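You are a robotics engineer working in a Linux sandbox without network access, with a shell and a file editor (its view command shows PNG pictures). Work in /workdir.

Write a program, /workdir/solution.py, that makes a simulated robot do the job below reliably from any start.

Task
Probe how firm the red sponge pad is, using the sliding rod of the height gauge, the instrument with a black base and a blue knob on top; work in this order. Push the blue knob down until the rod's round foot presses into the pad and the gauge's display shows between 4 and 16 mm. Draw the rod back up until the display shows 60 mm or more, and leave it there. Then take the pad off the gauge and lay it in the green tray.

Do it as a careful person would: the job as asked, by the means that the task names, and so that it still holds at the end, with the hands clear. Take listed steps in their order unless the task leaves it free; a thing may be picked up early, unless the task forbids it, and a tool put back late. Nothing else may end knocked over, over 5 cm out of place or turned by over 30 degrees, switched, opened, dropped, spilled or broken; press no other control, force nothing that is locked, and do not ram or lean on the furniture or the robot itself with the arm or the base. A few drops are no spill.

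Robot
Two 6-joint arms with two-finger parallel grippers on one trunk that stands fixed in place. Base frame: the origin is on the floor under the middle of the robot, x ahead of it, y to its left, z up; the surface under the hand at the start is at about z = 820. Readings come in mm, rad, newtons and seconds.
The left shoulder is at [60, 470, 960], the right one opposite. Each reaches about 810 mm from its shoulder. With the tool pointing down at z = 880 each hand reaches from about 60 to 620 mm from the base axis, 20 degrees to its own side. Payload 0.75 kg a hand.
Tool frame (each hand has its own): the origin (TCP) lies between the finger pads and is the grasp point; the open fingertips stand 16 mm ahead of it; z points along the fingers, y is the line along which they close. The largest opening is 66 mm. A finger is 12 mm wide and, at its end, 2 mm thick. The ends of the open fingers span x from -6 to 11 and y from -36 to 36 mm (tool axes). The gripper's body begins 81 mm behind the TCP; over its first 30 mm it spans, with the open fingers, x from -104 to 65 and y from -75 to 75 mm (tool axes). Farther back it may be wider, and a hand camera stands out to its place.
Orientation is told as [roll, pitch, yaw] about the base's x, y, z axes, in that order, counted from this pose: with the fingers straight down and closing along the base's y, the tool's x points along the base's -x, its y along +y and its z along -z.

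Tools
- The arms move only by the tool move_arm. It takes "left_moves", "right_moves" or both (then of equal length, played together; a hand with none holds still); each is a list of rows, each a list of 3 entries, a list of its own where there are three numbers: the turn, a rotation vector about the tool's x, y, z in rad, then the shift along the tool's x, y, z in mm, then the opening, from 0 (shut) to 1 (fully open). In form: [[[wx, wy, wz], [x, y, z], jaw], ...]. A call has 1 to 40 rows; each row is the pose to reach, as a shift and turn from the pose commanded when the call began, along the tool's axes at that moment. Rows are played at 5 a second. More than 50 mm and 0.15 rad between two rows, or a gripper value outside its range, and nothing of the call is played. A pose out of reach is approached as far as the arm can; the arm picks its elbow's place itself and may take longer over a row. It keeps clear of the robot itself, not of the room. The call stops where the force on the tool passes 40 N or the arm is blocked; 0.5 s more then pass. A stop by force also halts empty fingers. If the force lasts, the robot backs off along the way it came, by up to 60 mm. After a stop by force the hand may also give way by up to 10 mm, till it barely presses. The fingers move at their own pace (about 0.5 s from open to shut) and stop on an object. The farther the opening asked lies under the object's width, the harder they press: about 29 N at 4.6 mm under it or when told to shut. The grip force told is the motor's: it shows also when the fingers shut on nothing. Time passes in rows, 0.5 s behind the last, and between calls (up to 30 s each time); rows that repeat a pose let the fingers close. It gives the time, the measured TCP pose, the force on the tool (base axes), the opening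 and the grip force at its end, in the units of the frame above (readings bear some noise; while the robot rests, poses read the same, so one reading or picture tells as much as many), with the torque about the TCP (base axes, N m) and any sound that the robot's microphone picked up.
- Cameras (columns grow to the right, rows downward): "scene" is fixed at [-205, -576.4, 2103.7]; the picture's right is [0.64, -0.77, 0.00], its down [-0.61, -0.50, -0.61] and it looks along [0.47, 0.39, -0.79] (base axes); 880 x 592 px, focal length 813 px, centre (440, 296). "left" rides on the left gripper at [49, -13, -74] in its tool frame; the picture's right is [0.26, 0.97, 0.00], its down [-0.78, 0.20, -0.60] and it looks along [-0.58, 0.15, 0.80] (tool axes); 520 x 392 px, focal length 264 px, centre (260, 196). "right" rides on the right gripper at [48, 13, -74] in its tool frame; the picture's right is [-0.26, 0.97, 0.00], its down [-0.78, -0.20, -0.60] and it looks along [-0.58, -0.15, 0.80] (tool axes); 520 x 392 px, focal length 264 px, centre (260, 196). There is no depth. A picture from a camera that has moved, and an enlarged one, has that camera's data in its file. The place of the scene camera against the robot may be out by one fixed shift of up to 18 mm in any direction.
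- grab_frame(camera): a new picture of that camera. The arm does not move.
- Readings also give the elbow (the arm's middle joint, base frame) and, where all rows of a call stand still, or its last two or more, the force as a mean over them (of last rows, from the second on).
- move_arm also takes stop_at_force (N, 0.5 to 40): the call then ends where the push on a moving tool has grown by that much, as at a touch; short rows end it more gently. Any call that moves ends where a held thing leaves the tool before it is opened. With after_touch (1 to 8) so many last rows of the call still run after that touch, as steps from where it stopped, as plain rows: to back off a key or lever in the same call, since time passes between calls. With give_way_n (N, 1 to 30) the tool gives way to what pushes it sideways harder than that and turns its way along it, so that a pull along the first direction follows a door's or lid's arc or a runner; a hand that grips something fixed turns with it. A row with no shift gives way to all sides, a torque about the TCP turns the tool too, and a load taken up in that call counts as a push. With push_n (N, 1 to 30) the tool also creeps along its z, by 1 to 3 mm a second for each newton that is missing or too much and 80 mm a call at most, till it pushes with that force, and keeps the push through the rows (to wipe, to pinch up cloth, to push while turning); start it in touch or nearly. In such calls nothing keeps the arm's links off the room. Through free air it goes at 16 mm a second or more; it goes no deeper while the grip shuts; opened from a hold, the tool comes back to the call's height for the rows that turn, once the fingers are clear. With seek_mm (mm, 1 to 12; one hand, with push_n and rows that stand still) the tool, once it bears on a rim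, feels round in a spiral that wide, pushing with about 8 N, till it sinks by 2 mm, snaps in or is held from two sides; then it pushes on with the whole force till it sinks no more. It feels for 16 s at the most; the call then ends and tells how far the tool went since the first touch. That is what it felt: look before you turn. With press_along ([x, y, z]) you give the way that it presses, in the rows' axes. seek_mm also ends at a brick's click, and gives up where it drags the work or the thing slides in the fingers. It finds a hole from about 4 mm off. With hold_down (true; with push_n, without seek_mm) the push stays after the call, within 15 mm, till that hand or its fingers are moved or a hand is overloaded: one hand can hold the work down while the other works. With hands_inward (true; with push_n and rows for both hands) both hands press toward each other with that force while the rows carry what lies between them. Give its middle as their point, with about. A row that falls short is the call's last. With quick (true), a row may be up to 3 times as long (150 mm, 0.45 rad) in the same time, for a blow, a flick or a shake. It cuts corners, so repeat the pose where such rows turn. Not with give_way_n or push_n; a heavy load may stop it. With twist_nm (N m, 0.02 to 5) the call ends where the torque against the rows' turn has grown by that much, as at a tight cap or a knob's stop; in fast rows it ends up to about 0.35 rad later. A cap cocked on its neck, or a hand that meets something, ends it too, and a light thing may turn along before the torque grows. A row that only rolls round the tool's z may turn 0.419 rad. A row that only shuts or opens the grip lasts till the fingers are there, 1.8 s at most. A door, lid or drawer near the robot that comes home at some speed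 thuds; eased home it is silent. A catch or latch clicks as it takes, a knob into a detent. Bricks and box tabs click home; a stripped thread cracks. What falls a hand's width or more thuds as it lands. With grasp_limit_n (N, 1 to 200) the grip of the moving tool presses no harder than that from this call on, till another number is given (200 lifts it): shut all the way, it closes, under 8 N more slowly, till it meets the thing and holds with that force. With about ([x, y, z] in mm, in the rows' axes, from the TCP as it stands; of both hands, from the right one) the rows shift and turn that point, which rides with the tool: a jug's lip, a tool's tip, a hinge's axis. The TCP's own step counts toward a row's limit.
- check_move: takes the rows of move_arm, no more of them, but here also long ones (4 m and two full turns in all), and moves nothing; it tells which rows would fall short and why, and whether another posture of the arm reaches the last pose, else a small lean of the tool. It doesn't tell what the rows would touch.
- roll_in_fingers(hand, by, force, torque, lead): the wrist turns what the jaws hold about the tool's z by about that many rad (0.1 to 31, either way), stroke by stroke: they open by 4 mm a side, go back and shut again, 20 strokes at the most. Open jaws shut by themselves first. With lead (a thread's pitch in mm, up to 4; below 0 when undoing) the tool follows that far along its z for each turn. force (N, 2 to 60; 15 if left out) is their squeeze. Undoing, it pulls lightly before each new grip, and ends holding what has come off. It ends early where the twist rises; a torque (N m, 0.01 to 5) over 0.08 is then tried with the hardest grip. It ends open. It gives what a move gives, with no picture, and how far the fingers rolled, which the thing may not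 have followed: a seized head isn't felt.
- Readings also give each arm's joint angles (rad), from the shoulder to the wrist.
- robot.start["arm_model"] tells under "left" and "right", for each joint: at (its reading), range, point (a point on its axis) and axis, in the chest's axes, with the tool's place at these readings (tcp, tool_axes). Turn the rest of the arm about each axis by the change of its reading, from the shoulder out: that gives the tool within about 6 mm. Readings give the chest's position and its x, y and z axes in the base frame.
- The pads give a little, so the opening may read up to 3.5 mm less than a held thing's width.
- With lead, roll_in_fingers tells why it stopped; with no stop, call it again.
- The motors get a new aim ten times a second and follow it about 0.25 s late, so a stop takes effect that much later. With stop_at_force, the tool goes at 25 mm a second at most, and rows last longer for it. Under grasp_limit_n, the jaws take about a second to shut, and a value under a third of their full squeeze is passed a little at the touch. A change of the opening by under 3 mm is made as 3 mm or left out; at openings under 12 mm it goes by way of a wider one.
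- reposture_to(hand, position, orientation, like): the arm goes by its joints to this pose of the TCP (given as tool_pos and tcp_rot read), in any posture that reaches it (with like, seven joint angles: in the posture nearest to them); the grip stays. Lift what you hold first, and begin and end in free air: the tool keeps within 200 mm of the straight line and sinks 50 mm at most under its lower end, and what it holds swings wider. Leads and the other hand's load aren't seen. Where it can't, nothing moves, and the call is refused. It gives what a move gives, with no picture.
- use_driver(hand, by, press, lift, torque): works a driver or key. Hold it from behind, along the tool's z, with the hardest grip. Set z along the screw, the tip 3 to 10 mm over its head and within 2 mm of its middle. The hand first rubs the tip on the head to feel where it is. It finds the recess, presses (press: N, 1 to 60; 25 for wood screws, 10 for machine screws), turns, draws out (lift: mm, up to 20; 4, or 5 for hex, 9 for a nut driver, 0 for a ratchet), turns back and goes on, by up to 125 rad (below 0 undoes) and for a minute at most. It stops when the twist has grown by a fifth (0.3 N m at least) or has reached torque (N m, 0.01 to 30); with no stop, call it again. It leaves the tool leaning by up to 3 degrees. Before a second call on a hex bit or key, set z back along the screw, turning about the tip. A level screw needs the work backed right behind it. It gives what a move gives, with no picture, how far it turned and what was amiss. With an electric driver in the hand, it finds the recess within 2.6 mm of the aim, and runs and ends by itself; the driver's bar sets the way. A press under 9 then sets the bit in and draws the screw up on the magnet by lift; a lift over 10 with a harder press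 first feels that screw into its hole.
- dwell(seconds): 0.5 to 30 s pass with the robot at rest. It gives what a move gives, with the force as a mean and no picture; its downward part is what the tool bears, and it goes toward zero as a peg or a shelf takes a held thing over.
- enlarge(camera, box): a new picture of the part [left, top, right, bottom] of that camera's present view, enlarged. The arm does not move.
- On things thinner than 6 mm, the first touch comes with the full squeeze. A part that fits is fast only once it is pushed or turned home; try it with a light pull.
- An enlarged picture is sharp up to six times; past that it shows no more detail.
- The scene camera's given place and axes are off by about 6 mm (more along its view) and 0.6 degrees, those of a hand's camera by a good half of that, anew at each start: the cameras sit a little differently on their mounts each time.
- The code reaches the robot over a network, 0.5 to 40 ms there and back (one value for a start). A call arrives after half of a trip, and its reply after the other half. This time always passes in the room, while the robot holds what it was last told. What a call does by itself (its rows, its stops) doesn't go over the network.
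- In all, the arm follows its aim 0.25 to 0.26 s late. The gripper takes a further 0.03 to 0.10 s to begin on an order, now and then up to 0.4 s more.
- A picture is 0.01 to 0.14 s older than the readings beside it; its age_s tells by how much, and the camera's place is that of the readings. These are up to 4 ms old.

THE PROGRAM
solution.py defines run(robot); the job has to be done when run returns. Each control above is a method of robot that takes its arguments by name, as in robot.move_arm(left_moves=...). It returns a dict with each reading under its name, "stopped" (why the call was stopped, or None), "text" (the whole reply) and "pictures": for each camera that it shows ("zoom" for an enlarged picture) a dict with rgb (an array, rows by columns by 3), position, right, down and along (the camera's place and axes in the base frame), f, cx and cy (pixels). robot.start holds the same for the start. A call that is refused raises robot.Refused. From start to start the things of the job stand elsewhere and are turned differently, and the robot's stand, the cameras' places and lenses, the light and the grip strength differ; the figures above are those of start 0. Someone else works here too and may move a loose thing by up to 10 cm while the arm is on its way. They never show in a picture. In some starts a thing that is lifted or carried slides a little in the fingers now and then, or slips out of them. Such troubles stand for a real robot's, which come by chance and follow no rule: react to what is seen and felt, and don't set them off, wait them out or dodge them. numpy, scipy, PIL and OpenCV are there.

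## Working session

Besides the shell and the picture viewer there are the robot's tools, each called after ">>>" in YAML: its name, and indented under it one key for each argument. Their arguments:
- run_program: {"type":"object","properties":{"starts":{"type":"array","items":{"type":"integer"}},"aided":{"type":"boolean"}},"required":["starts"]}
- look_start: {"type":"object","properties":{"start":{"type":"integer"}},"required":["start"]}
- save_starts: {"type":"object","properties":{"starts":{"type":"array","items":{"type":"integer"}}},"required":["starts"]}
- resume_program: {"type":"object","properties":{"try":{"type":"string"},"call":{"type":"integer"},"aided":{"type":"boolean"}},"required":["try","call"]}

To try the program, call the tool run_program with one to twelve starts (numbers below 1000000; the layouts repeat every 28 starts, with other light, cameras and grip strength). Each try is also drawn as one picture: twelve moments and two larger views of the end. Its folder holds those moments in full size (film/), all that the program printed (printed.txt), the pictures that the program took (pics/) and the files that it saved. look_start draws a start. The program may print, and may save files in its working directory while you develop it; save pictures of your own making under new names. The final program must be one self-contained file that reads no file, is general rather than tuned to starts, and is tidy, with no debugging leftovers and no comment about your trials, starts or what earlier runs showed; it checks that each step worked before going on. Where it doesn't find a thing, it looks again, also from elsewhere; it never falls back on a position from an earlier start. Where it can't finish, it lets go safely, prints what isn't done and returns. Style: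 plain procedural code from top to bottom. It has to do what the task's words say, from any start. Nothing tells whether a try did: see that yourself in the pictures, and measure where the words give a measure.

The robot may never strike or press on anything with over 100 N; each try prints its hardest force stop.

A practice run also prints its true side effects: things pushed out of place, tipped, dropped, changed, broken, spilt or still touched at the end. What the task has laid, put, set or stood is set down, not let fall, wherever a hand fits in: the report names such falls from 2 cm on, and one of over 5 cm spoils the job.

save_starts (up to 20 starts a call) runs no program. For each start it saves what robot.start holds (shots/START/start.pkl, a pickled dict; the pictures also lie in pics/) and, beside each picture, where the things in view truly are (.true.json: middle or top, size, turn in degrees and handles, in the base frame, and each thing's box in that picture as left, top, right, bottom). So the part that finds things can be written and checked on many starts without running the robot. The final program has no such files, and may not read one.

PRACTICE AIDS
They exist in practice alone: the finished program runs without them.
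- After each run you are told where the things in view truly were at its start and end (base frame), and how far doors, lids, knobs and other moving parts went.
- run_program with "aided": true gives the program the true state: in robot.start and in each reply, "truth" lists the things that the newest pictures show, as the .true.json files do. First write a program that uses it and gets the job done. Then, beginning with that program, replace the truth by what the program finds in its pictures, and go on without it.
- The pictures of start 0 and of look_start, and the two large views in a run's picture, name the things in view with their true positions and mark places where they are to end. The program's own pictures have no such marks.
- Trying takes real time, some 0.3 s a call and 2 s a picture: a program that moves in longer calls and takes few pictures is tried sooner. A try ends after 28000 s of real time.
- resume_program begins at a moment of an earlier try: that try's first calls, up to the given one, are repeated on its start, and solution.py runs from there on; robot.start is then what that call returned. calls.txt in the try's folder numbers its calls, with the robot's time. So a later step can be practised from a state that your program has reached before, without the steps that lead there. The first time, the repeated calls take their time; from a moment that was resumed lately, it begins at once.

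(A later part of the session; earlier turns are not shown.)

View /tmp/m1.png

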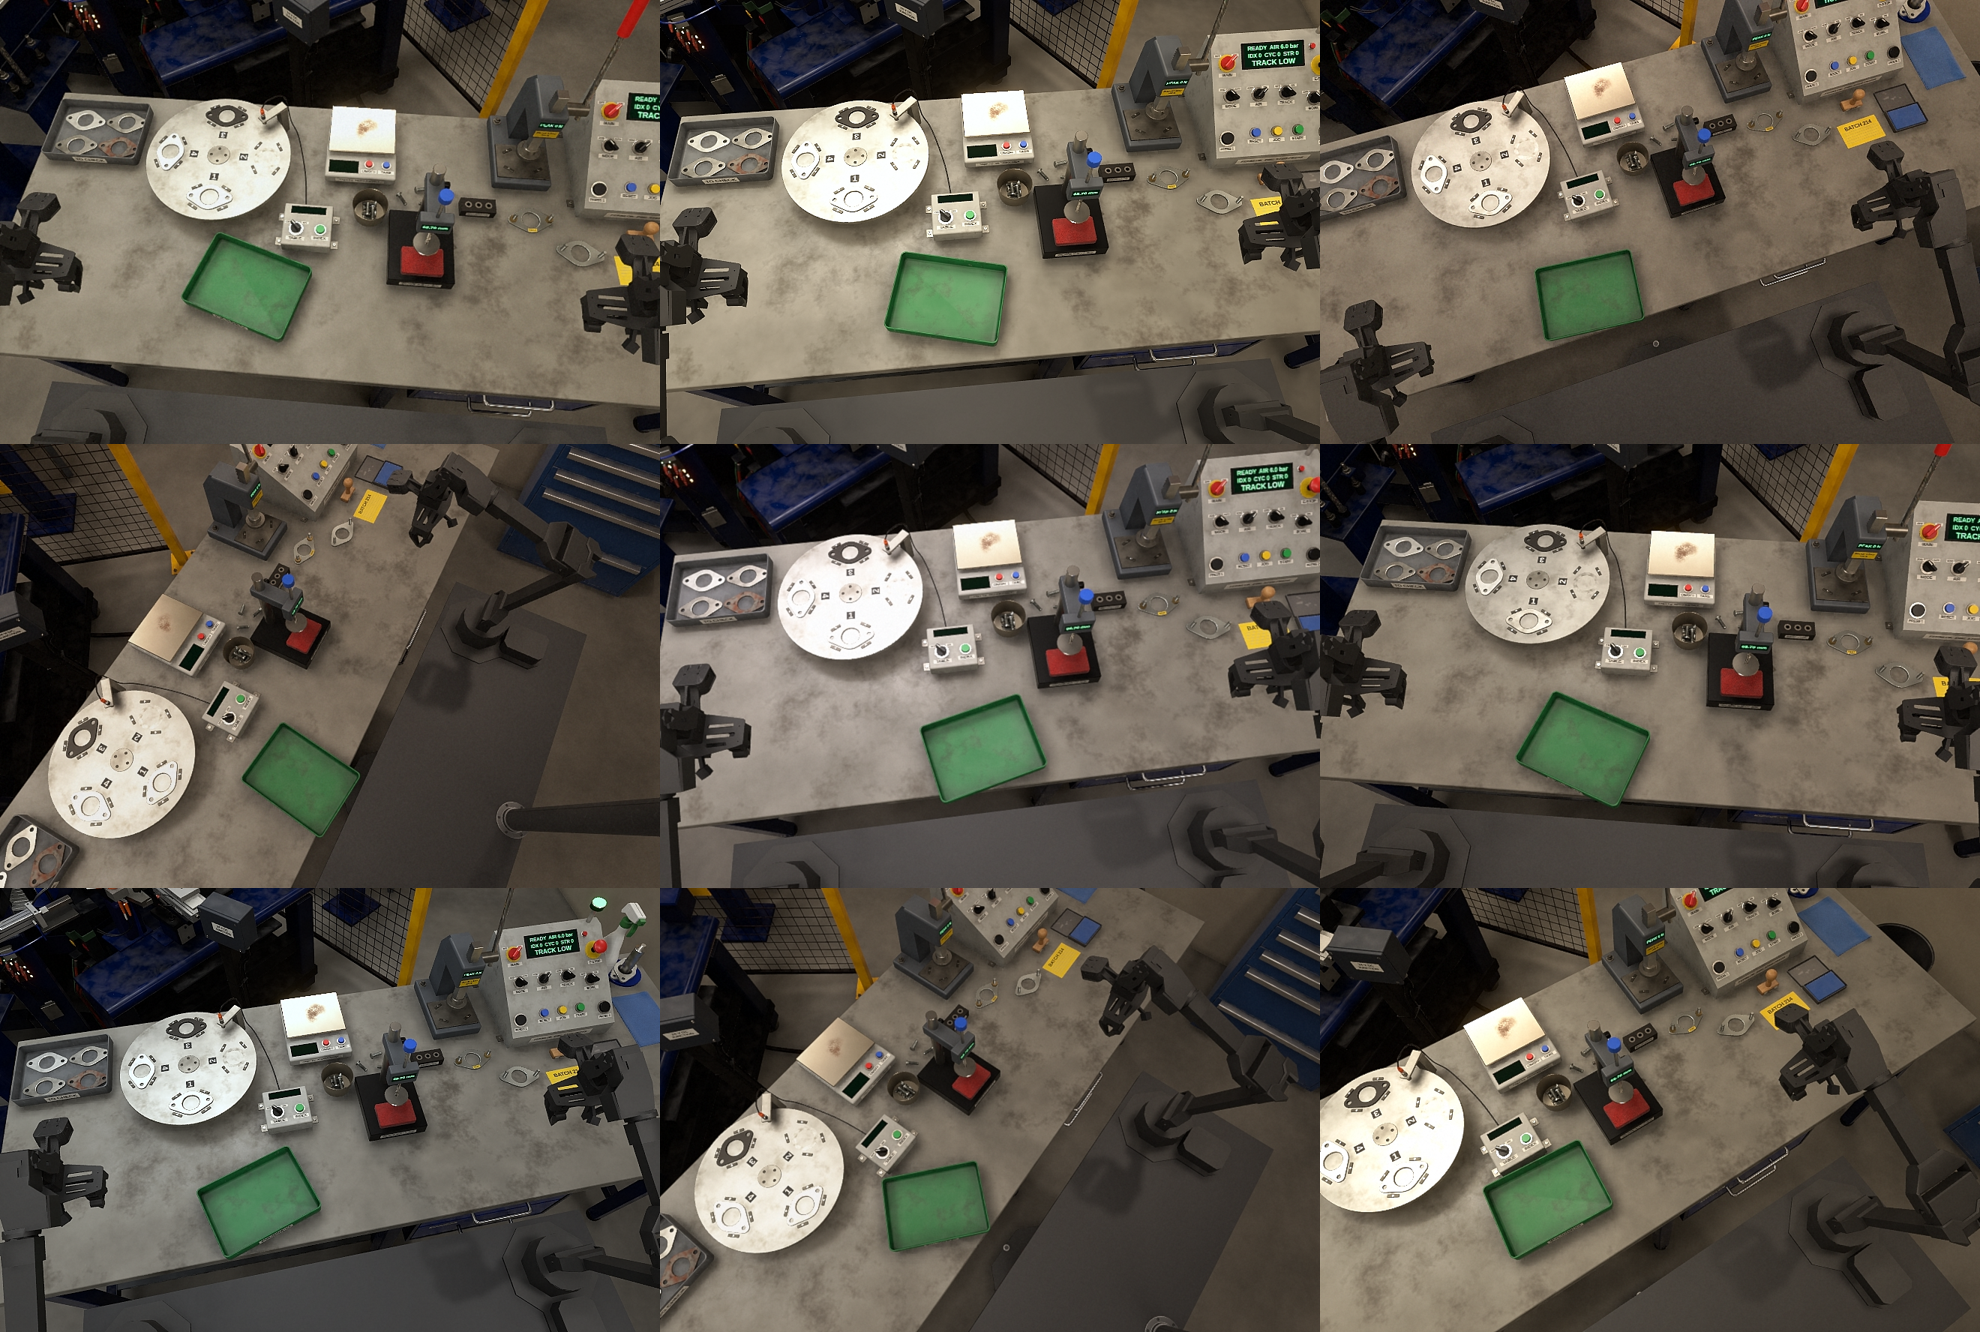

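View /tmp/m2.png

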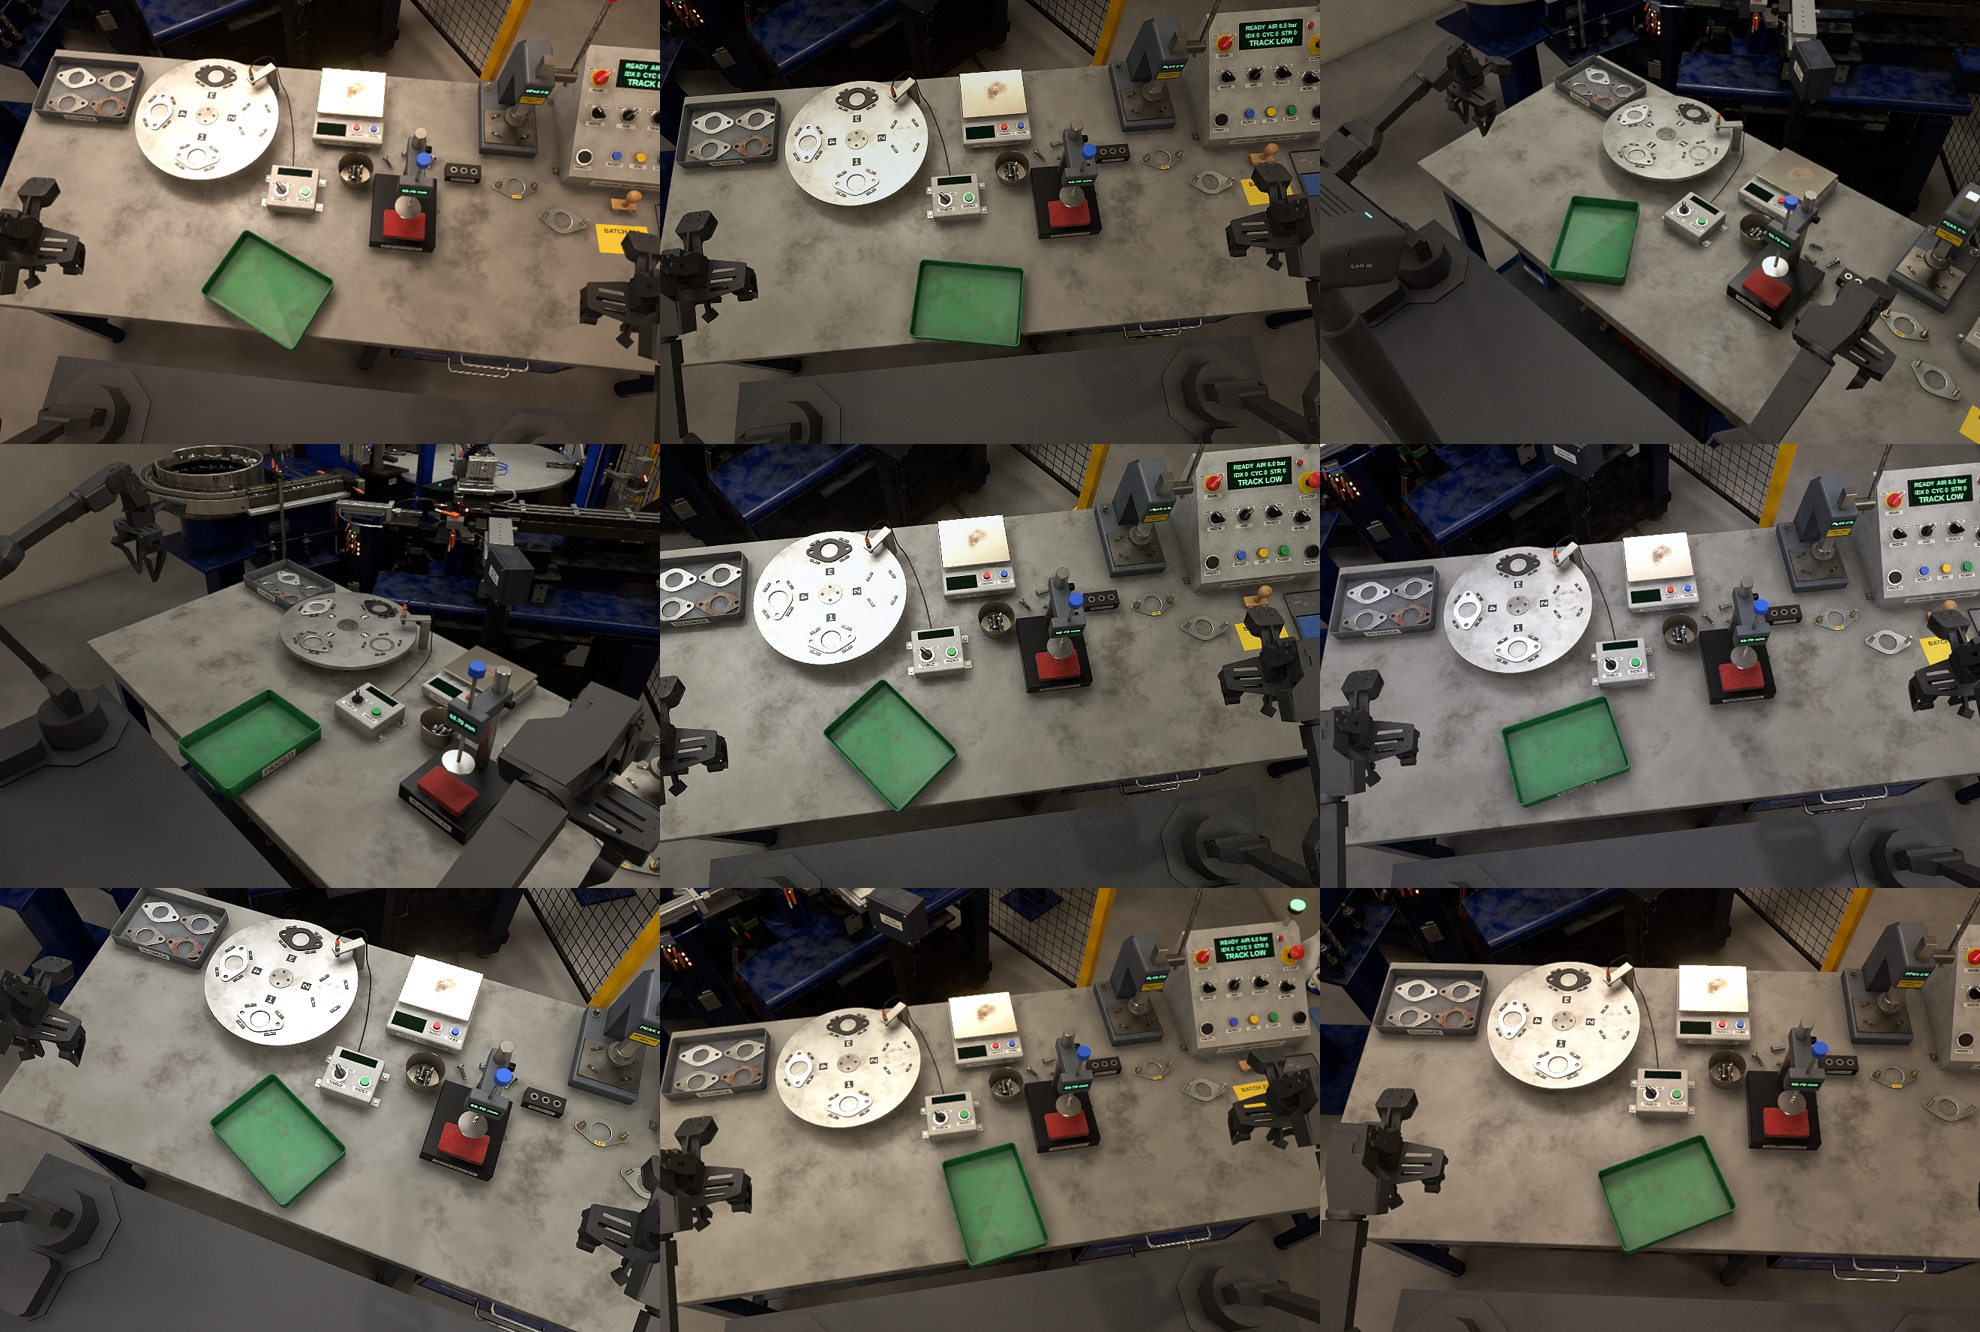

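```bash
cd /workdir; cat > summ.py <<'E'
import pickle,json,numpy as np
def truth(s):
    t={}
    for c in ('left','right','scene'):
        for x in json.load(open(f'shots/{s}/pics/000_{c}.true.json'))['things']:
            if x['name']=='green tray' and 'centre' in x: t['tray body']=x
            else: t[x['name']]=x
    return t
if __name__=='__main__':
  for s in range(40):
    d=pickle.load(open(f'shots/{s}/start.pkl','rb'))
    t=truth(s)
    g=t.get('height gauge');p=t.get('gauge plunger');q=t.get('scouring pad');r=t.get('green tray')
    o=[s]
    if g:o+=['G',g['centre'],g['yaw']]
    if p:o+=['K',p.get('handles'),p['now']]
    if q:
        o+=['P',q['centre']]
        if 'corners' in q:
            c=np.array(q['corners']); e=c[1]-c[0]; e2=c[2]-c[1]
            o+=[round(np.degrees(np.arctan2(e[1],e[0]))),round(np.linalg.norm(e)),round(np.linalg.norm(e2)),q['top_z']]
    if r:o+=['T',r['top'],r['yaw']]
    o+=['cam',d['pictures']['scene']['position'].round(),d['pictures']['scene']['f'],d['right_tool_pos'],d['chest position'], [k for k in t if k not in ('height gauge','gauge plunger','scouring pad','green tray','tray body')]]
    print(*o)
E
python3 summ.py
```

```text
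0 G [560.0, -260.0, 960.0] -90.0 K [[533.0, -260.0, 1148.0]] 1.3 P [513.0, -260.0, 868.0] 90 96 64 876.0 T [386.0, -3.0, 823.0] 85.0 cam [-205. -576. 2104.] 813.3 [300.4, -469.9, 1157.9] [0.0, -0.2, 960.0] []
1 K [[533.0, -210.0, 1148.0]] 1.3 P [513.0, -210.0, 868.0] 90 96 64 876.0 T [357.0, 209.0, 823.0] -8.0 cam [ 167.  117. 2015.] 530.0 [300.6, -469.9, 1157.9] [-0.1, -0.1, 959.9] []
2 K [[533.0, -210.0, 1148.0]] 1.3 P [513.0, -210.0, 868.0] 90 96 64 876.0 T [329.0, 198.0, 823.0] -88.0 cam [  27.   26. 1991.] 641.2 [300.5, -470.5, 1158.6] [0.1, -0.0, 960.2] []
3 K [[583.0, -210.0, 1148.0]] 1.3 P [563.0, -210.0, 868.0] 90 96 64 876.0 T [424.0, 207.0, 823.0] 45.0 cam [  34.  -55. 1983.] 639.7 [300.7, -470.0, 1158.2] [0.0, 0.1, 959.9] []
4 K [[533.0, -210.0, 1148.0]] 1.3 P [513.0, -210.0, 868.0] 90 96 64 876.0 T [411.0, 120.0, 823.0] -94.0 cam [ 167.  148. 2008.] 599.1 [300.5, -470.6, 1158.6] [-0.1, -0.0, 960.0] []
5 K [[533.0, -210.0, 1148.0]] 1.3 P [513.0, -210.0, 868.0] 90 96 64 876.0 T [373.0, 121.0, 823.0] -23.0 cam [  46.  151. 1975.] 658.2 [300.3, -470.2, 1158.2] [0.0, -0.2, 960.2] []
6 G [560.0, -260.0, 960.0] -90.0 K [[533.0, -260.0, 1148.0]] 1.3 P [513.0, -260.0, 868.0] 90 96 64 876.0 T [324.0, 99.0, 823.0] -75.0 cam [  54.  -32. 1999.] 673.0 [301.0, -469.7, 1158.3] [0.0, 0.0, 960.1] []
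7 G [560.0, -260.0, 960.0] -90.0 K [[533.0, -260.0, 1148.0]] 1.3 P [513.0, -260.0, 868.0] 90 96 64 876.0 T [368.0, 33.0, 823.0] -14.0 cam [ 169.  198. 2002.] 606.6 [300.7, -470.6, 1158.1] [0.1, 0.0, 959.9] []
8 K [[583.0, -210.0, 1148.0]] 1.3 P [563.0, -210.0, 868.0] 90 96 64 876.0 T [399.0, 48.0, 823.0] 139.0 cam [  94.   -4. 1997.] 587.6 [300.7, -470.5, 1158.2] [0.1, -0.0, 960.0] []
9 K [[533.0, -210.0, 1148.0]] 1.3 P [513.0, -210.0, 868.0] 90 96 64 876.0 T [386.0, 190.0, 823.0] 22.0 cam [ 215.  -77. 2026.] 813.3 [300.4, -470.5, 1158.5] [-0.1, -0.0, 960.0] []
10 K [[533.0, -210.0, 1148.0]] 1.3 P [513.0, -210.0, 868.0] 90 96 64 876.0 T [430.0, 202.0, 823.0] -108.0 cam [  41.  -30. 1981.] 658.1 [300.5, -469.6, 1158.1] [-0.1, -0.0, 959.9] []
11 K [[533.0, -210.0, 1148.0]] 1.3 P [513.0, -210.0, 868.0] 90 96 64 876.0 T [379.0, 108.0, 823.0] 77.0 cam [  -3.   34. 1970.] 664.2 [300.5, -469.5, 1158.5] [0.0, 0.1, 960.0] []
12 K [[583.0, -210.0, 1148.0]] 1.3 P [563.0, -210.0, 868.0] 90 96 64 876.0 T [379.0, 144.0, 823.0] 84.0 cam [ 188.   42. 2024.] 590.1 [300.8, -470.4, 1157.9] [0.0, 0.1, 960.2] []
13 K [[533.0, -210.0, 1148.0]] 1.3 P [513.0, -210.0, 868.0] 90 96 64 876.0 T [332.0, 153.0, 823.0] -7.0 cam [ 210.  212. 2006.] 560.7 [300.3, -469.6, 1158.6] [-0.0, 0.1, 960.0] []
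14 K [[533.0, -210.0, 1148.0]] 1.3 P [513.0, -210.0, 868.0] 90 96 64 876.0 T [327.0, 26.0, 823.0] 103.0 cam [  48.   44. 1996.] 643.0 [300.4, -470.0, 1158.5] [0.0, 0.2, 960.0] []
15 K [[533.0, -210.0, 1148.0]] 1.3 P [513.0, -210.0, 868.0] 90 96 64 876.0 T [335.0, 152.0, 823.0] -110.0 cam [   2.  -29. 1981.] 670.0 [300.1, -469.7, 1158.7] [-0.1, -0.1, 960.2] []
16 K [[533.0, -210.0, 1148.0]] 1.3 P [513.0, -210.0, 868.0] 90 96 64 876.0 T [352.0, 183.0, 823.0] -72.0 cam [ -24.   88. 1964.] 611.2 [300.6, -469.7, 1158.1] [-0.1, -0.0, 959.8] []
17 K [[583.0, -260.0, 1148.0]] 1.3 P [563.0, -260.0, 868.0] 90 96 64 876.0 T [430.0, 78.0, 823.0] -132.0 cam [ 224.  153. 2019.] 579.9 [300.5, -470.3, 1158.6] [0.0, -0.0, 960.0] []
18 K [[583.0, -210.0, 1148.0]] 1.3 P [563.0, -210.0, 868.0] 90 96 64 876.0 T [476.0, 65.0, 823.0] -93.0 cam [  98.   -7. 1994.] 644.9 [300.8, -470.0, 1158.0] [0.0, -0.1, 960.0] []
19 K [[583.0, -160.0, 1148.0]] 1.3 P [563.0, -160.0, 868.0] 90 96 64 876.0 T [379.0, 150.0, 823.0] -115.0 cam [  87.  -31. 1997.] 663.1 [300.8, -470.5, 1158.4] [0.1, -0.1, 960.0] []
20 K [[533.0, -210.0, 1148.0]] 1.3 P [513.0, -210.0, 868.0] 90 96 64 876.0 T [313.0, 63.0, 823.0] 80.0 cam [  66.   26. 2002.] 635.9 [300.2, -469.7, 1158.6] [0.2, -0.0, 960.0] []
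21 K [[583.0, -210.0, 1148.0]] 1.3 P [563.0, -210.0, 868.0] 90 96 64 876.0 T [418.0, 220.0, 823.0] 34.0 cam [-265. -588. 2061.] 813.3 [300.6, -469.7, 1158.4] [-0.1, -0.3, 959.9] []
22 K [[533.0, -210.0, 1148.0]] 1.3 P [513.0, -210.0, 868.0] 90 96 64 876.0 T [332.0, 183.0, 823.0] 2.0 cam [-125. -565. 1681.] 707.0 [300.9, -469.6, 1158.5] [0.1, -0.1, 959.6] []
23 K [[533.0, -210.0, 1148.0]] 1.3 P [513.0, -210.0, 868.0] 90 96 64 876.0 T [378.0, 205.0, 823.0] 39.0 cam [  80.   39. 2016.] 680.6 [300.4, -470.0, 1158.4] [-0.0, -0.1, 960.1] []
24 K [[533.0, -210.0, 1148.0]] 1.3 P [513.0, -210.0, 868.0] 90 96 64 876.0 T [385.0, 225.0, 823.0] -77.0 cam [  22.   46. 1996.] 679.6 [300.2, -470.2, 1158.7] [0.1, -0.1, 960.1] []
25 G [560.0, -260.0, 960.0] -90.0 K [[533.0, -260.0, 1148.0]] 1.3 P [513.0, -260.0, 868.0] 90 96 64 876.0 T [390.0, 129.0, 823.0] 63.0 cam [  39. -135. 1973.] 712.8 [300.4, -470.4, 1158.3] [0.1, 0.2, 960.1] []
26 K [[533.0, -210.0, 1148.0]] 1.3 P [513.0, -210.0, 868.0] 90 96 64 876.0 T [349.0, 1.0, 823.0] -171.0 cam [ -25.   61. 1962.] 656.2 [300.7, -470.4, 1158.4] [-0.1, 0.3, 960.1] []
27 K [[583.0, -210.0, 1148.0]] 1.3 P [563.0, -210.0, 868.0] 90 96 64 876.0 T [398.0, 62.0, 823.0] 113.0 cam [  54.   84. 1980.] 703.1 [300.5, -470.0, 1158.0] [-0.1, -0.3, 960.0] []
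28 G [560.0, -260.0, 960.0] -90.0 K [[533.0, -260.0, 1148.0]] 1.3 P [513.0, -260.0, 868.0] 90 96 64 876.0 T [386.0, -3.0, 823.0] 85.0 cam [-258. -261. 1754.] 691.6 [300.5, -470.0, 1158.4] [-0.2, -0.0, 960.1] []
29 K [[533.0, -210.0, 1148.0]] 1.3 P [513.0, -210.0, 868.0] 90 96 64 876.0 T [357.0, 209.0, 823.0] -8.0 cam [ 168.  132. 2013.] 525.0 [300.8, -469.6, 1157.9] [-0.0, -0.1, 960.1] []
30 K [[533.0, -210.0, 1148.0]] 1.3 P [513.0, -210.0, 868.0] 90 96 64 876.0 T [329.0, 198.0, 823.0] -88.0 cam [ -16.   68. 1973.] 603.3 [300.7, -470.6, 1158.5] [0.1, -0.0, 960.0] []
31 K [[583.0, -210.0, 1148.0]] 1.3 P [563.0, -210.0, 868.0] 90 96 64 876.0 T [424.0, 207.0, 823.0] 45.0 cam [ 216.  103. 2034.] 563.3 [300.7, -469.9, 1158.1] [-0.1, -0.0, 959.9] []
32 K [[533.0, -210.0, 1148.0]] 1.3 P [513.0, -210.0, 868.0] 90 96 64 876.0 T [411.0, 120.0, 823.0] -94.0 cam [ 200.  181. 2008.] 606.0 [300.3, -470.4, 1158.8] [0.0, -0.0, 960.0] []
33 K [[533.0, -210.0, 1148.0]] 1.3 P [513.0, -210.0, 868.0] 90 96 64 876.0 T [373.0, 121.0, 823.0] -23.0 cam [ -17.  -48. 1962.] 667.9 [300.4, -470.2, 1158.2] [0.1, 0.2, 959.9] []
34 G [560.0, -260.0, 960.0] -90.0 K [[533.0, -260.0, 1148.0]] 1.3 P [513.0, -260.0, 868.0] 90 96 64 876.0 T [324.0, 99.0, 823.0] -75.0 cam [  13.  -75. 1982.] 681.8 [300.7, -469.7, 1158.3] [0.0, -0.1, 959.9] []
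35 G [560.0, -260.0, 960.0] -90.0 K [[533.0, -260.0, 1148.0]] 1.3 P [513.0, -260.0, 868.0] 90 96 64 876.0 T [368.0, 33.0, 823.0] -14.0 cam [  61.  -42. 1995.] 670.1 [300.6, -470.8, 1158.1] [-0.2, 0.1, 960.0] []
36 K [[583.0, -210.0, 1148.0]] 1.3 P [563.0, -210.0, 868.0] 90 96 64 876.0 T [399.0, 48.0, 823.0] 139.0 cam [ 224.  112. 2022.] 621.9 [300.7, -470.2, 1158.2] [-0.1, -0.0, 959.9] []
37 K [[533.0, -210.0, 1148.0]] 1.3 P [513.0, -210.0, 868.0] 90 96 64 876.0 T [386.0, 190.0, 823.0] 22.0 cam [  46.  -14. 1987.] 664.0 [300.7, -470.2, 1158.5] [-0.2, 0.0, 959.9] []
38 K [[533.0, -210.0, 1148.0]] 1.3 P [513.0, -210.0, 868.0] 90 96 64 876.0 T [430.0, 202.0, 823.0] -108.0 cam [  34.  -36. 1978.] 658.4 [300.5, -469.6, 1158.3] [0.1, -0.1, 960.0] []
39 K [[533.0, -210.0, 1148.0]] 1.3 P [513.0, -210.0, 868.0] 90 96 64 876.0 T [379.0, 108.0, 823.0] 77.0 cam [  84. -106. 1995.] 640.5 [300.6, -469.7, 1158.6] [-0.0, -0.2, 960.1] []
```

```bash
mkdir -p /workdir/dev && cd /workdir && cat > dev/base.py <<'E'
import numpy as np, cv2, pickle
from scipy.spatial.transform import Rotation as Rot

R0 = np.diag([-1.0, 1.0, -1.0])
S = {}
LOG = []

def unit(v):
    v = np.asarray(v, float)
    return v / np.linalg.norm(v)

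def pose(hand, r=None):
    r = r or S['last']
    return np.array(r[hand + '_tool_pos'], float), Rot.from_euler('xyz', r[hand + '_tcp_rot']).as_matrix() @ R0

def frame(az, down, roll=0.0):
    """tool pointing to azimuth az (deg), `down` degrees below level"""
    return Rot.from_euler('z', az, degrees=True).as_matrix() @ Rot.from_euler('y', down - 90, degrees=True).as_matrix() @ R0 @ Rot.from_euler('z', roll, degrees=True).as_matrix()

def note(r, tag=''):
    if 'right_tool_pos' in r or 'left_tool_pos' in r:
        S['last'] = {**S.get('last', {}), **r}
    LOG.append((tag, r))
    return r

def move(robot, hand, p, R, jaw=None, step=40, turn=0.14, tail=0, **kw):
    p0, R0_ = pose(hand)
    if jaw is None: jaw = S[hand + 'jaw']
    S[hand + 'jaw'] = jaw
    d = R0_.T @ (np.asarray(p, float) - p0)
    w = Rot.from_matrix(R0_.T @ R).as_rotvec()
    n = int(max(1, np.ceil(np.linalg.norm(d) / step), np.ceil(np.linalg.norm(w) / turn)))
    rows = [[(w * k / n).tolist(), (d * k / n).tolist(), jaw] for k in range(1, n + 1)]
    rows += [rows[-1]] * tail
    r = note(robot.move_arm(**{hand + '_moves': rows}, **kw), 'move')
    p1, R1 = pose(hand)
    print(hand, 'to', np.round(p, 1), 'err', np.round(p1 - p, 1), np.round(np.degrees(Rot.from_matrix(R1 @ R.T).as_rotvec()), 1), 'F', r[hand + '_wrist_force'], 'w', r[hand + '_grip_width'], r['stopped'], list(r.get('pictures', {})))
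    return r

def rel(robot, hand, d, jaw=None, n=1, tail=0, **kw):
    p0, R = pose(hand)
    return move(robot, hand, p0 + np.asarray(d, float), R, jaw, step=np.linalg.norm(d) / n + 1e-6, tail=tail, **kw)

def project(pic, P):
    d = np.asarray(P, float) - pic['position']
    z = d @ pic['along']
    return np.stack([pic['cx'] + pic['f'] * (d @ pic['right']) / z, pic['cy'] + pic['f'] * (d @ pic['down']) / z], -1)

def begin(robot):
    S.clear(); LOG.clear()
    S['last'] = robot.start; S['leftjaw'] = S['rightjaw'] = 1.0
    LOG.append(('start', robot.start))

def truth(r, name):
    return [t for t in r['truth'] if t['name'] == name][0]

def dump():
    pickle.dump(LOG, open('log.pkl', 'wb'))
E
cat > dev/e1.py <<'E'
def run(robot):
    begin(robot)
    print(robot.start['truth'])
    K = np.array(truth(robot.start, 'gauge plunger')['handles'][0])
    P = np.array(truth(robot.start, 'scouring pad')['centre'])
    sc = robot.start['pictures']['scene']
    u = project(sc, K - [0, 0, 130])
    r = note(robot.enlarge(camera='scene', box=[int(u[0] - 110), int(u[1] - 74), int(u[0] + 110), int(u[1] + 74)]))
    print(r['text']); print({k: v for k, v in r['pictures']['zoom'].items() if k != 'rgb'}, r['pictures']['zoom']['rgb'].shape)
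    u = project(sc, P)
    r = note(robot.enlarge(camera='scene', box=[int(u[0] - 50), int(u[1] - 50), int(u[0] + 50), int(u[1] + 50)]))
    print({k: v for k, v in r['pictures']['zoom'].items() if k != 'rgb'}, r['pictures']['zoom']['rgb'].shape)
    R = frame(25, 25)
    r = move(robot, 'right', K - R[:, 2] * 120, R)
    print(r['text'])
    r = move(robot, 'right', K - R[:, 2] * 120, R)
    r = move(robot, 'right', K - R[:, 2] * 50, R)
    R = frame(-55, 50)
    r = move(robot, 'left', [300, 120, 1050], R)
    r = note(robot.grab_frame(camera='left'))
    print(r['text'])
    u = project(r['pictures']['left'], K - [0, 0, 130])
    r = note(robot.enlarge(camera='left', box=[int(u[0] - 110), int(u[1] - 110), int(u[0] + 110), int(u[1] + 110)]))
    print({k: v for k, v in r['pictures']['zoom'].items() if k != 'rgb'}, r['pictures']['zoom']['rgb'].shape)
    r = note(robot.grab_frame(camera='scene'))
    dump()
E
cat dev/base.py dev/e1.py > solution.py
```

```text
(no output)
```

>>> run_program:
  starts: [1]
  aided: true

```text
start 1: the program ran to its end; ended at 7 s after 9 calls; force stops 0; side effects: none; picture: runs/003_start1/film.png
truly, at the start (base frame, mm): gauge plunger middle [533.0, -210.0, 1026.0], slid to 1.3 (shut 0.0, open 70.0); scouring pad middle [513.0, -210.0, 868.0]; green tray top [357.0, 209.0, 823.0], turned -8.0 degrees; green tray middle [357.0, 209.0, 840.0], turned -8.0 degrees
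truly, at the end (base frame, mm): gauge plunger middle [533.0, -210.0, 1026.0], slid to 1.3 (shut 0.0, open 70.0); scouring pad middle [513.0, -210.0, 868.0]; green tray middle [357.0, 209.0, 840.0], turned -8.0 degrees; height gauge middle [560.0, -210.0, 960.0], turned -90.0 degrees; round table power switch middle [581.0, 102.0, 872.0], turned to 0.0 degrees (shut 0.0, open 90.0); round table index button middle [581.0, 41.0, 865.0], slid to -0.0 (shut 0.0, open 4.0); stud middle [649.0, -89.0, 841.0], turned 88.0 degrees; stud middle [691.0, -228.0, 827.0], turned -25.0 degrees; stud middle [638.0, -80.0, 831.0], turned 175.0 degrees; stud middle [661.0, -75.0, 840.0], turned -87.0 degrees; steel cup middle [660.0, -80.0, 845.0], turned -90.0 degrees; stud middle [653.0, -80.0, 831.0], turned -5.0 degrees; stud middle [667.0, -80.0, 831.0], turned 175.0 degrees; stud middle [705.0, -166.0, 827.0], turned 120.0 degrees; hole gauge middle [690.0, -360.0, 835.0], turned -90.0 degrees; stud middle [682.0, -80.0, 831.0], turned -5.0 degrees
truly, parts that move: gauge plunger slides from 0 (shut) to 70 (open) mm: 1.3 at the start, 1.3 to 1.3 on the way, 1.3 at the end; round table index button slides from 0 (shut) to 4 (open) mm: -0 at the start, -0 to -0 on the way, -0 at the end; round table power switch turns from 0 (shut) to 90 (open) degrees: 0 at the start, 0 to 0 on the way, 0 at the end
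533.0, -210.0, 1148.0]], 'moves': 'slides', 'axis': [0.0, 0.0, -1.0], 'now': 1.3, 'shut_open': [0.0, 70.0]}, {'name': 'scouring pad', 'centre': [513.0, -210.0, 868.0], 'corners': [[545.0, -258.0, 867.0], [545.0, -162.0, 869.0], [481.0, -162.0, 869.0], [481.0, -258.0, 869.0]], 'top_z': 876.0}, {'name': 'green tray', 'top': [357.0, 209.0, 823.0], 'size': [244.0, 174.0], 'yaw': -8.0}, {'name': 'green tray', 'centre': [357.0, 209.0, 840.0], 'size': [260.0, 190.0, 40.0], 'yaw': -8.0, 'tilt': 0, 'foot_top_z': [820.0, 860.0]}]
4.00 times; it has an f, cx and cy of its own
{'position': array([ 167.4,  117.1, 2015.2]), 'right': array([-0.6154, -0.7882,  0.    ]), 'down': array([-0.7554,  0.5897, -0.2855]), 'along': array([ 0.2251, -0.1757, -0.9584]), 'f': 2119.8, 'cx': 380.0, 'cy': 656.0, 'age_s': 0.068} (592, 880, 3)
{'position': array([ 167.4,  117.1, 2015.2]), 'right': array([-0.6154, -0.7882,  0.    ]), 'down': array([-0.7554,  0.5897, -0.2855]), 'along': array([ 0.2251, -0.1757, -0.9584]), 'f': 3137.3, 'cx': 327.5, 'cy': 621.6, 'age_s': 0.052} (592, 880, 3)
right to [ 434.4 -256.  1198.7] err [-1.4 -1.6  2.4] [-0.4  0.1 -0.3] F [1.0, -0.2, 7.5] w 66.0 None []
time: 2.5
left_tool_pos: [300.2, 470.1, 1158.2]
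left_tcp_rot: [-0.002, 0.007, -0.002]
left_wrist_force: [-1.3, -0.3, -0.6]
left_torque: [-0.09, 0.05, 0.0]
left_grip_width: 66.0
left_grasp_force: 0.0
left_joint angles: [-0.002, -0.337, 0.0, 1.585, 0.002, 1.901, -0.003]
left_elbow: [17.0, 470.0, 1263.2]
right_tool_pos: [433.0, -257.6, 1201.1]
right_tcp_rot: [-0.012, -1.13, 0.442]
right_wrist_force: [1.0, -0.2, 7.5]
right_torque: [-0.08, 0.28, -0.11]
right_grip_width: 66.0
right_grasp_force: 0.1
right_joint angles: [0.583, -0.356, 0.0, 1.847, -0.276, 0.543, 0.298]
right_elbow: [18.9, -496.9, 1262.0]
right joints allow a turn about the tool's z of: [2.793, -3.316]
chest position: [-0.1, -0.1, 959.9]
chest axes: [[1.0, 0.0, 0.0], [0.0, 1.0, 0.0], [0.0, 0.0, 1.0]]
right to [ 434.4 -256.  1198.7] err [-0.1  2.4  0.8] [ 0.  -0.6  0.3] F [0.1, 1.7, 7.5] w 66.0 None []
right to [ 491.9 -229.2 1169.1] err [-1.5 -0.5 -6.7] [-0.4  1.   0.4] F [-12.7, -6.7, -7.2] w 66.0 None []
left to [ 300  120 1050] err [1.1 1.1 1.1] [ 0.1 -0.1  0.6] F [1.7, 0.0, 6.7] w 66.0 None []
taken
{'position': array([ 241.4,  181.3, 1075.2]), 'right': array([ 0.6732,  0.7216, -0.1613]), 'down': array([ 0.2854, -0.0524,  0.957 ]), 'along': array([ 0.6822, -0.6903, -0.2413]), 'f': 471.0, 'cx': 336.6, 'cy': 149.7, 'age_s': 0.017} (392, 520, 3)
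```

```bash
cd /workdir; ls -R runs/003_start1; cat runs/003_start1/calls.txt; head -c 1500 runs/003_start1/printed.txt
```

```text
runs/003_start1:
calls.txt
film
film.png
log.pkl
pics
printed.txt
solution.py

runs/003_start1/film:
00_0s.png
01_0s.png
02_7s.png
03_7s.png
04_7s.png
05_7s.png
06_7s.png
07_7s.png
08_7s.png
09_7s.png
10_7s.png
11_7s.png

runs/003_start1/pics:
000_left.json
000_left.png
000_right.json
000_right.png
000_scene.json
000_scene.png
001_zoom.json
001_zoom.png
002_zoom.json
002_zoom.png
008_left.json
008_left.png
009_zoom.json
009_zoom.png
010_scene.json
010_scene.png
1 0.1 s enlarge
2 0.1 s enlarge
3 2.5 s move_arm
4 3.2 s move_arm
5 4.1 s move_arm
6 6.7 s move_arm
7 6.7 s grab_frame
8 6.8 s enlarge
9 6.8 s grab_frame
[{'name': 'gauge plunger', 'centre': [533.0, -210.0, 1026.0], 'handles': [[533.0, -210.0, 1148.0]], 'moves': 'slides', 'axis': [0.0, 0.0, -1.0], 'now': 1.3, 'shut_open': [0.0, 70.0]}, {'name': 'scouring pad', 'centre': [513.0, -210.0, 868.0], 'corners': [[545.0, -258.0, 867.0], [545.0, -162.0, 869.0], [481.0, -162.0, 869.0], [481.0, -258.0, 869.0]], 'top_z': 876.0}, {'name': 'green tray', 'top': [357.0, 209.0, 823.0], 'size': [244.0, 174.0], 'yaw': -8.0}, {'name': 'green tray', 'centre': [357.0, 209.0, 840.0], 'size': [260.0, 190.0, 40.0], 'yaw': -8.0, 'tilt': 0, 'foot_top_z': [820.0, 860.0]}]
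4.00 times; it has an f, cx and cy of its own
{'position': array([ 167.4,  117.1, 2015.2]), 'right': array([-0.6154, -0.7882,  0.    ]), 'down': array([-0.7554,  0.5897, -0.2855]), 'along': array([ 0.2251, -0.1757, -0.9584]), 'f': 2119.8, 'cx': 380.0, 'cy': 656.0, 'age_s': 0.068} (592, 880, 3)
{'position': array([ 167.4,  117.1, 2015.2]), 'right': array([-0.6154, -0.7882,  0.    ]), 'down': array([-0.7554,  0.5897, -0.2855]), 'along': array([ 0.2251, -0.1757, -0.9584]), 'f': 3137.3, 'cx': 327.5, 'cy': 621.6, 'age_s': 0.052} (592, 880, 3)
right to [ 434.4 -256.  1198.7] err [-1.4 -1.6  2.4] [-0.4  0.1 -0.3] F [1.0, -0.2, 7.5] w 66.0 None []
time: 2.5
left_tool_pos: [300.2, 470.1, 1158.2]
left_tcp_rot: [-0.002, 0.007, -0.002]
left_wrist_force: [-1.3, -0.3, -0.6]
left_torque: [-0.09, 0.05, 0.0]
left_grip_width: 66.0
left_grasp_force: 0.0
left_joint angles: [-0.002, -0.337, 0.0, 1.585, 0.00
```

View /workdir/runs/003_start1/film.png

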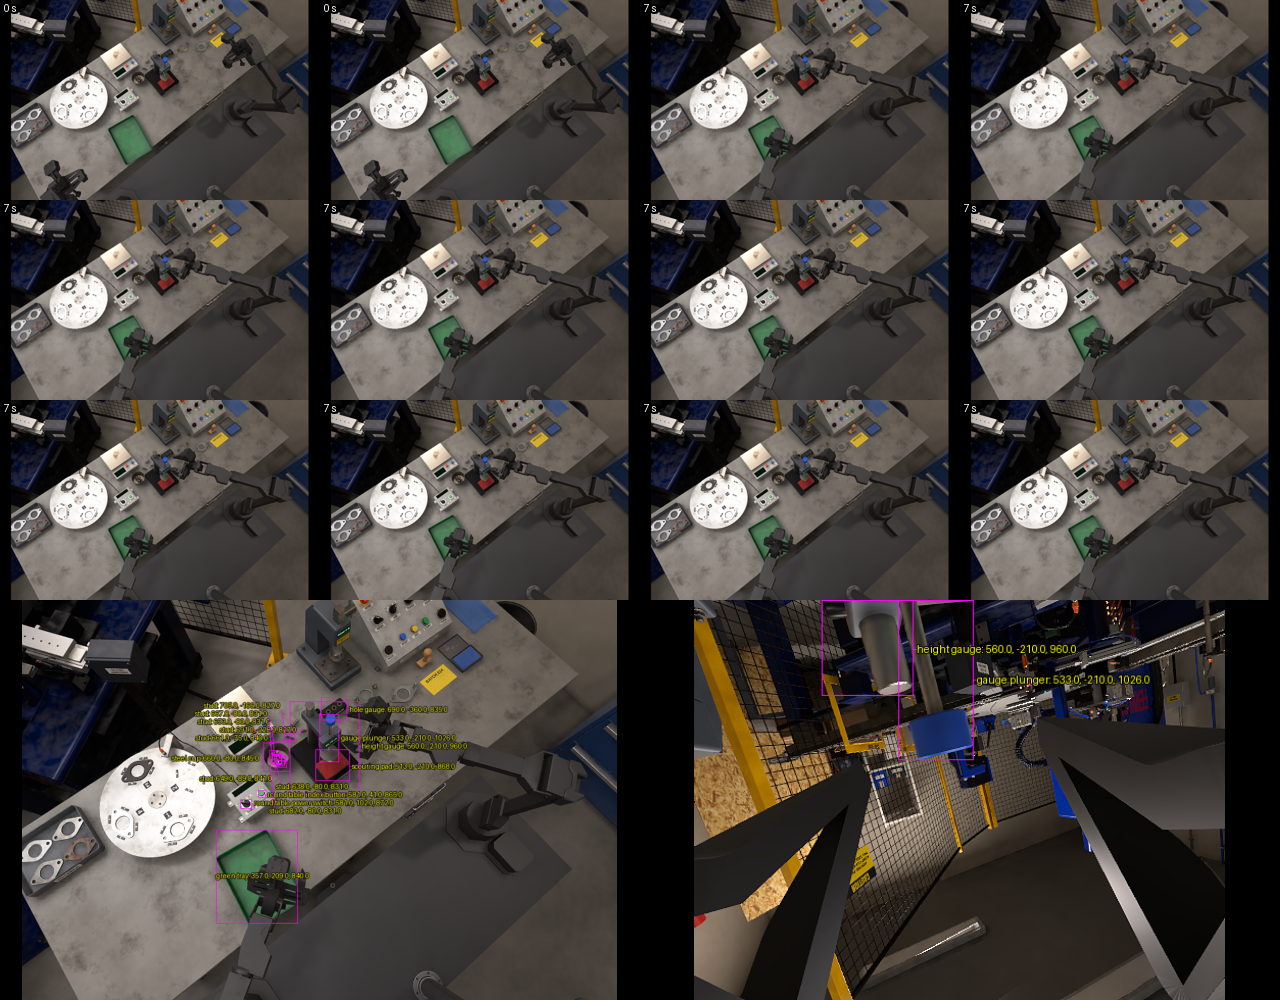

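```bash
cd /workdir; cat > dev/mont.py <<'E'
import sys
from PIL import Image, ImageDraw
def mont(files,out,cols=2,w=880):
    ims=[Image.open(f).convert('RGB') for f in files]
    ims=[i.resize((w,int(i.height*w/i.width)),Image.BICUBIC) for i in ims]
    h=max(i.height for i in ims)
    M=Image.new('RGB',(w*cols,h*((len(ims)+cols-1)//cols)))
    for k,i in enumerate(ims):
        ImageDraw.Draw(i).text((3,3),'/'.join(files[k].split('/')[-3:]),fill=(255,255,0))
        M.paste(i,(w*(k%cols),h*(k//cols)))
    M.save(out)
if __name__=='__main__':
    mont(sys.argv[4:],sys.argv[1],int(sys.argv[2]),int(sys.argv[3]))
E
python3 dev/mont.py /tmp/a.png 2 880 runs/003_start1/pics/00{1,2,8,9}*.png
```

```text
(no output)
```

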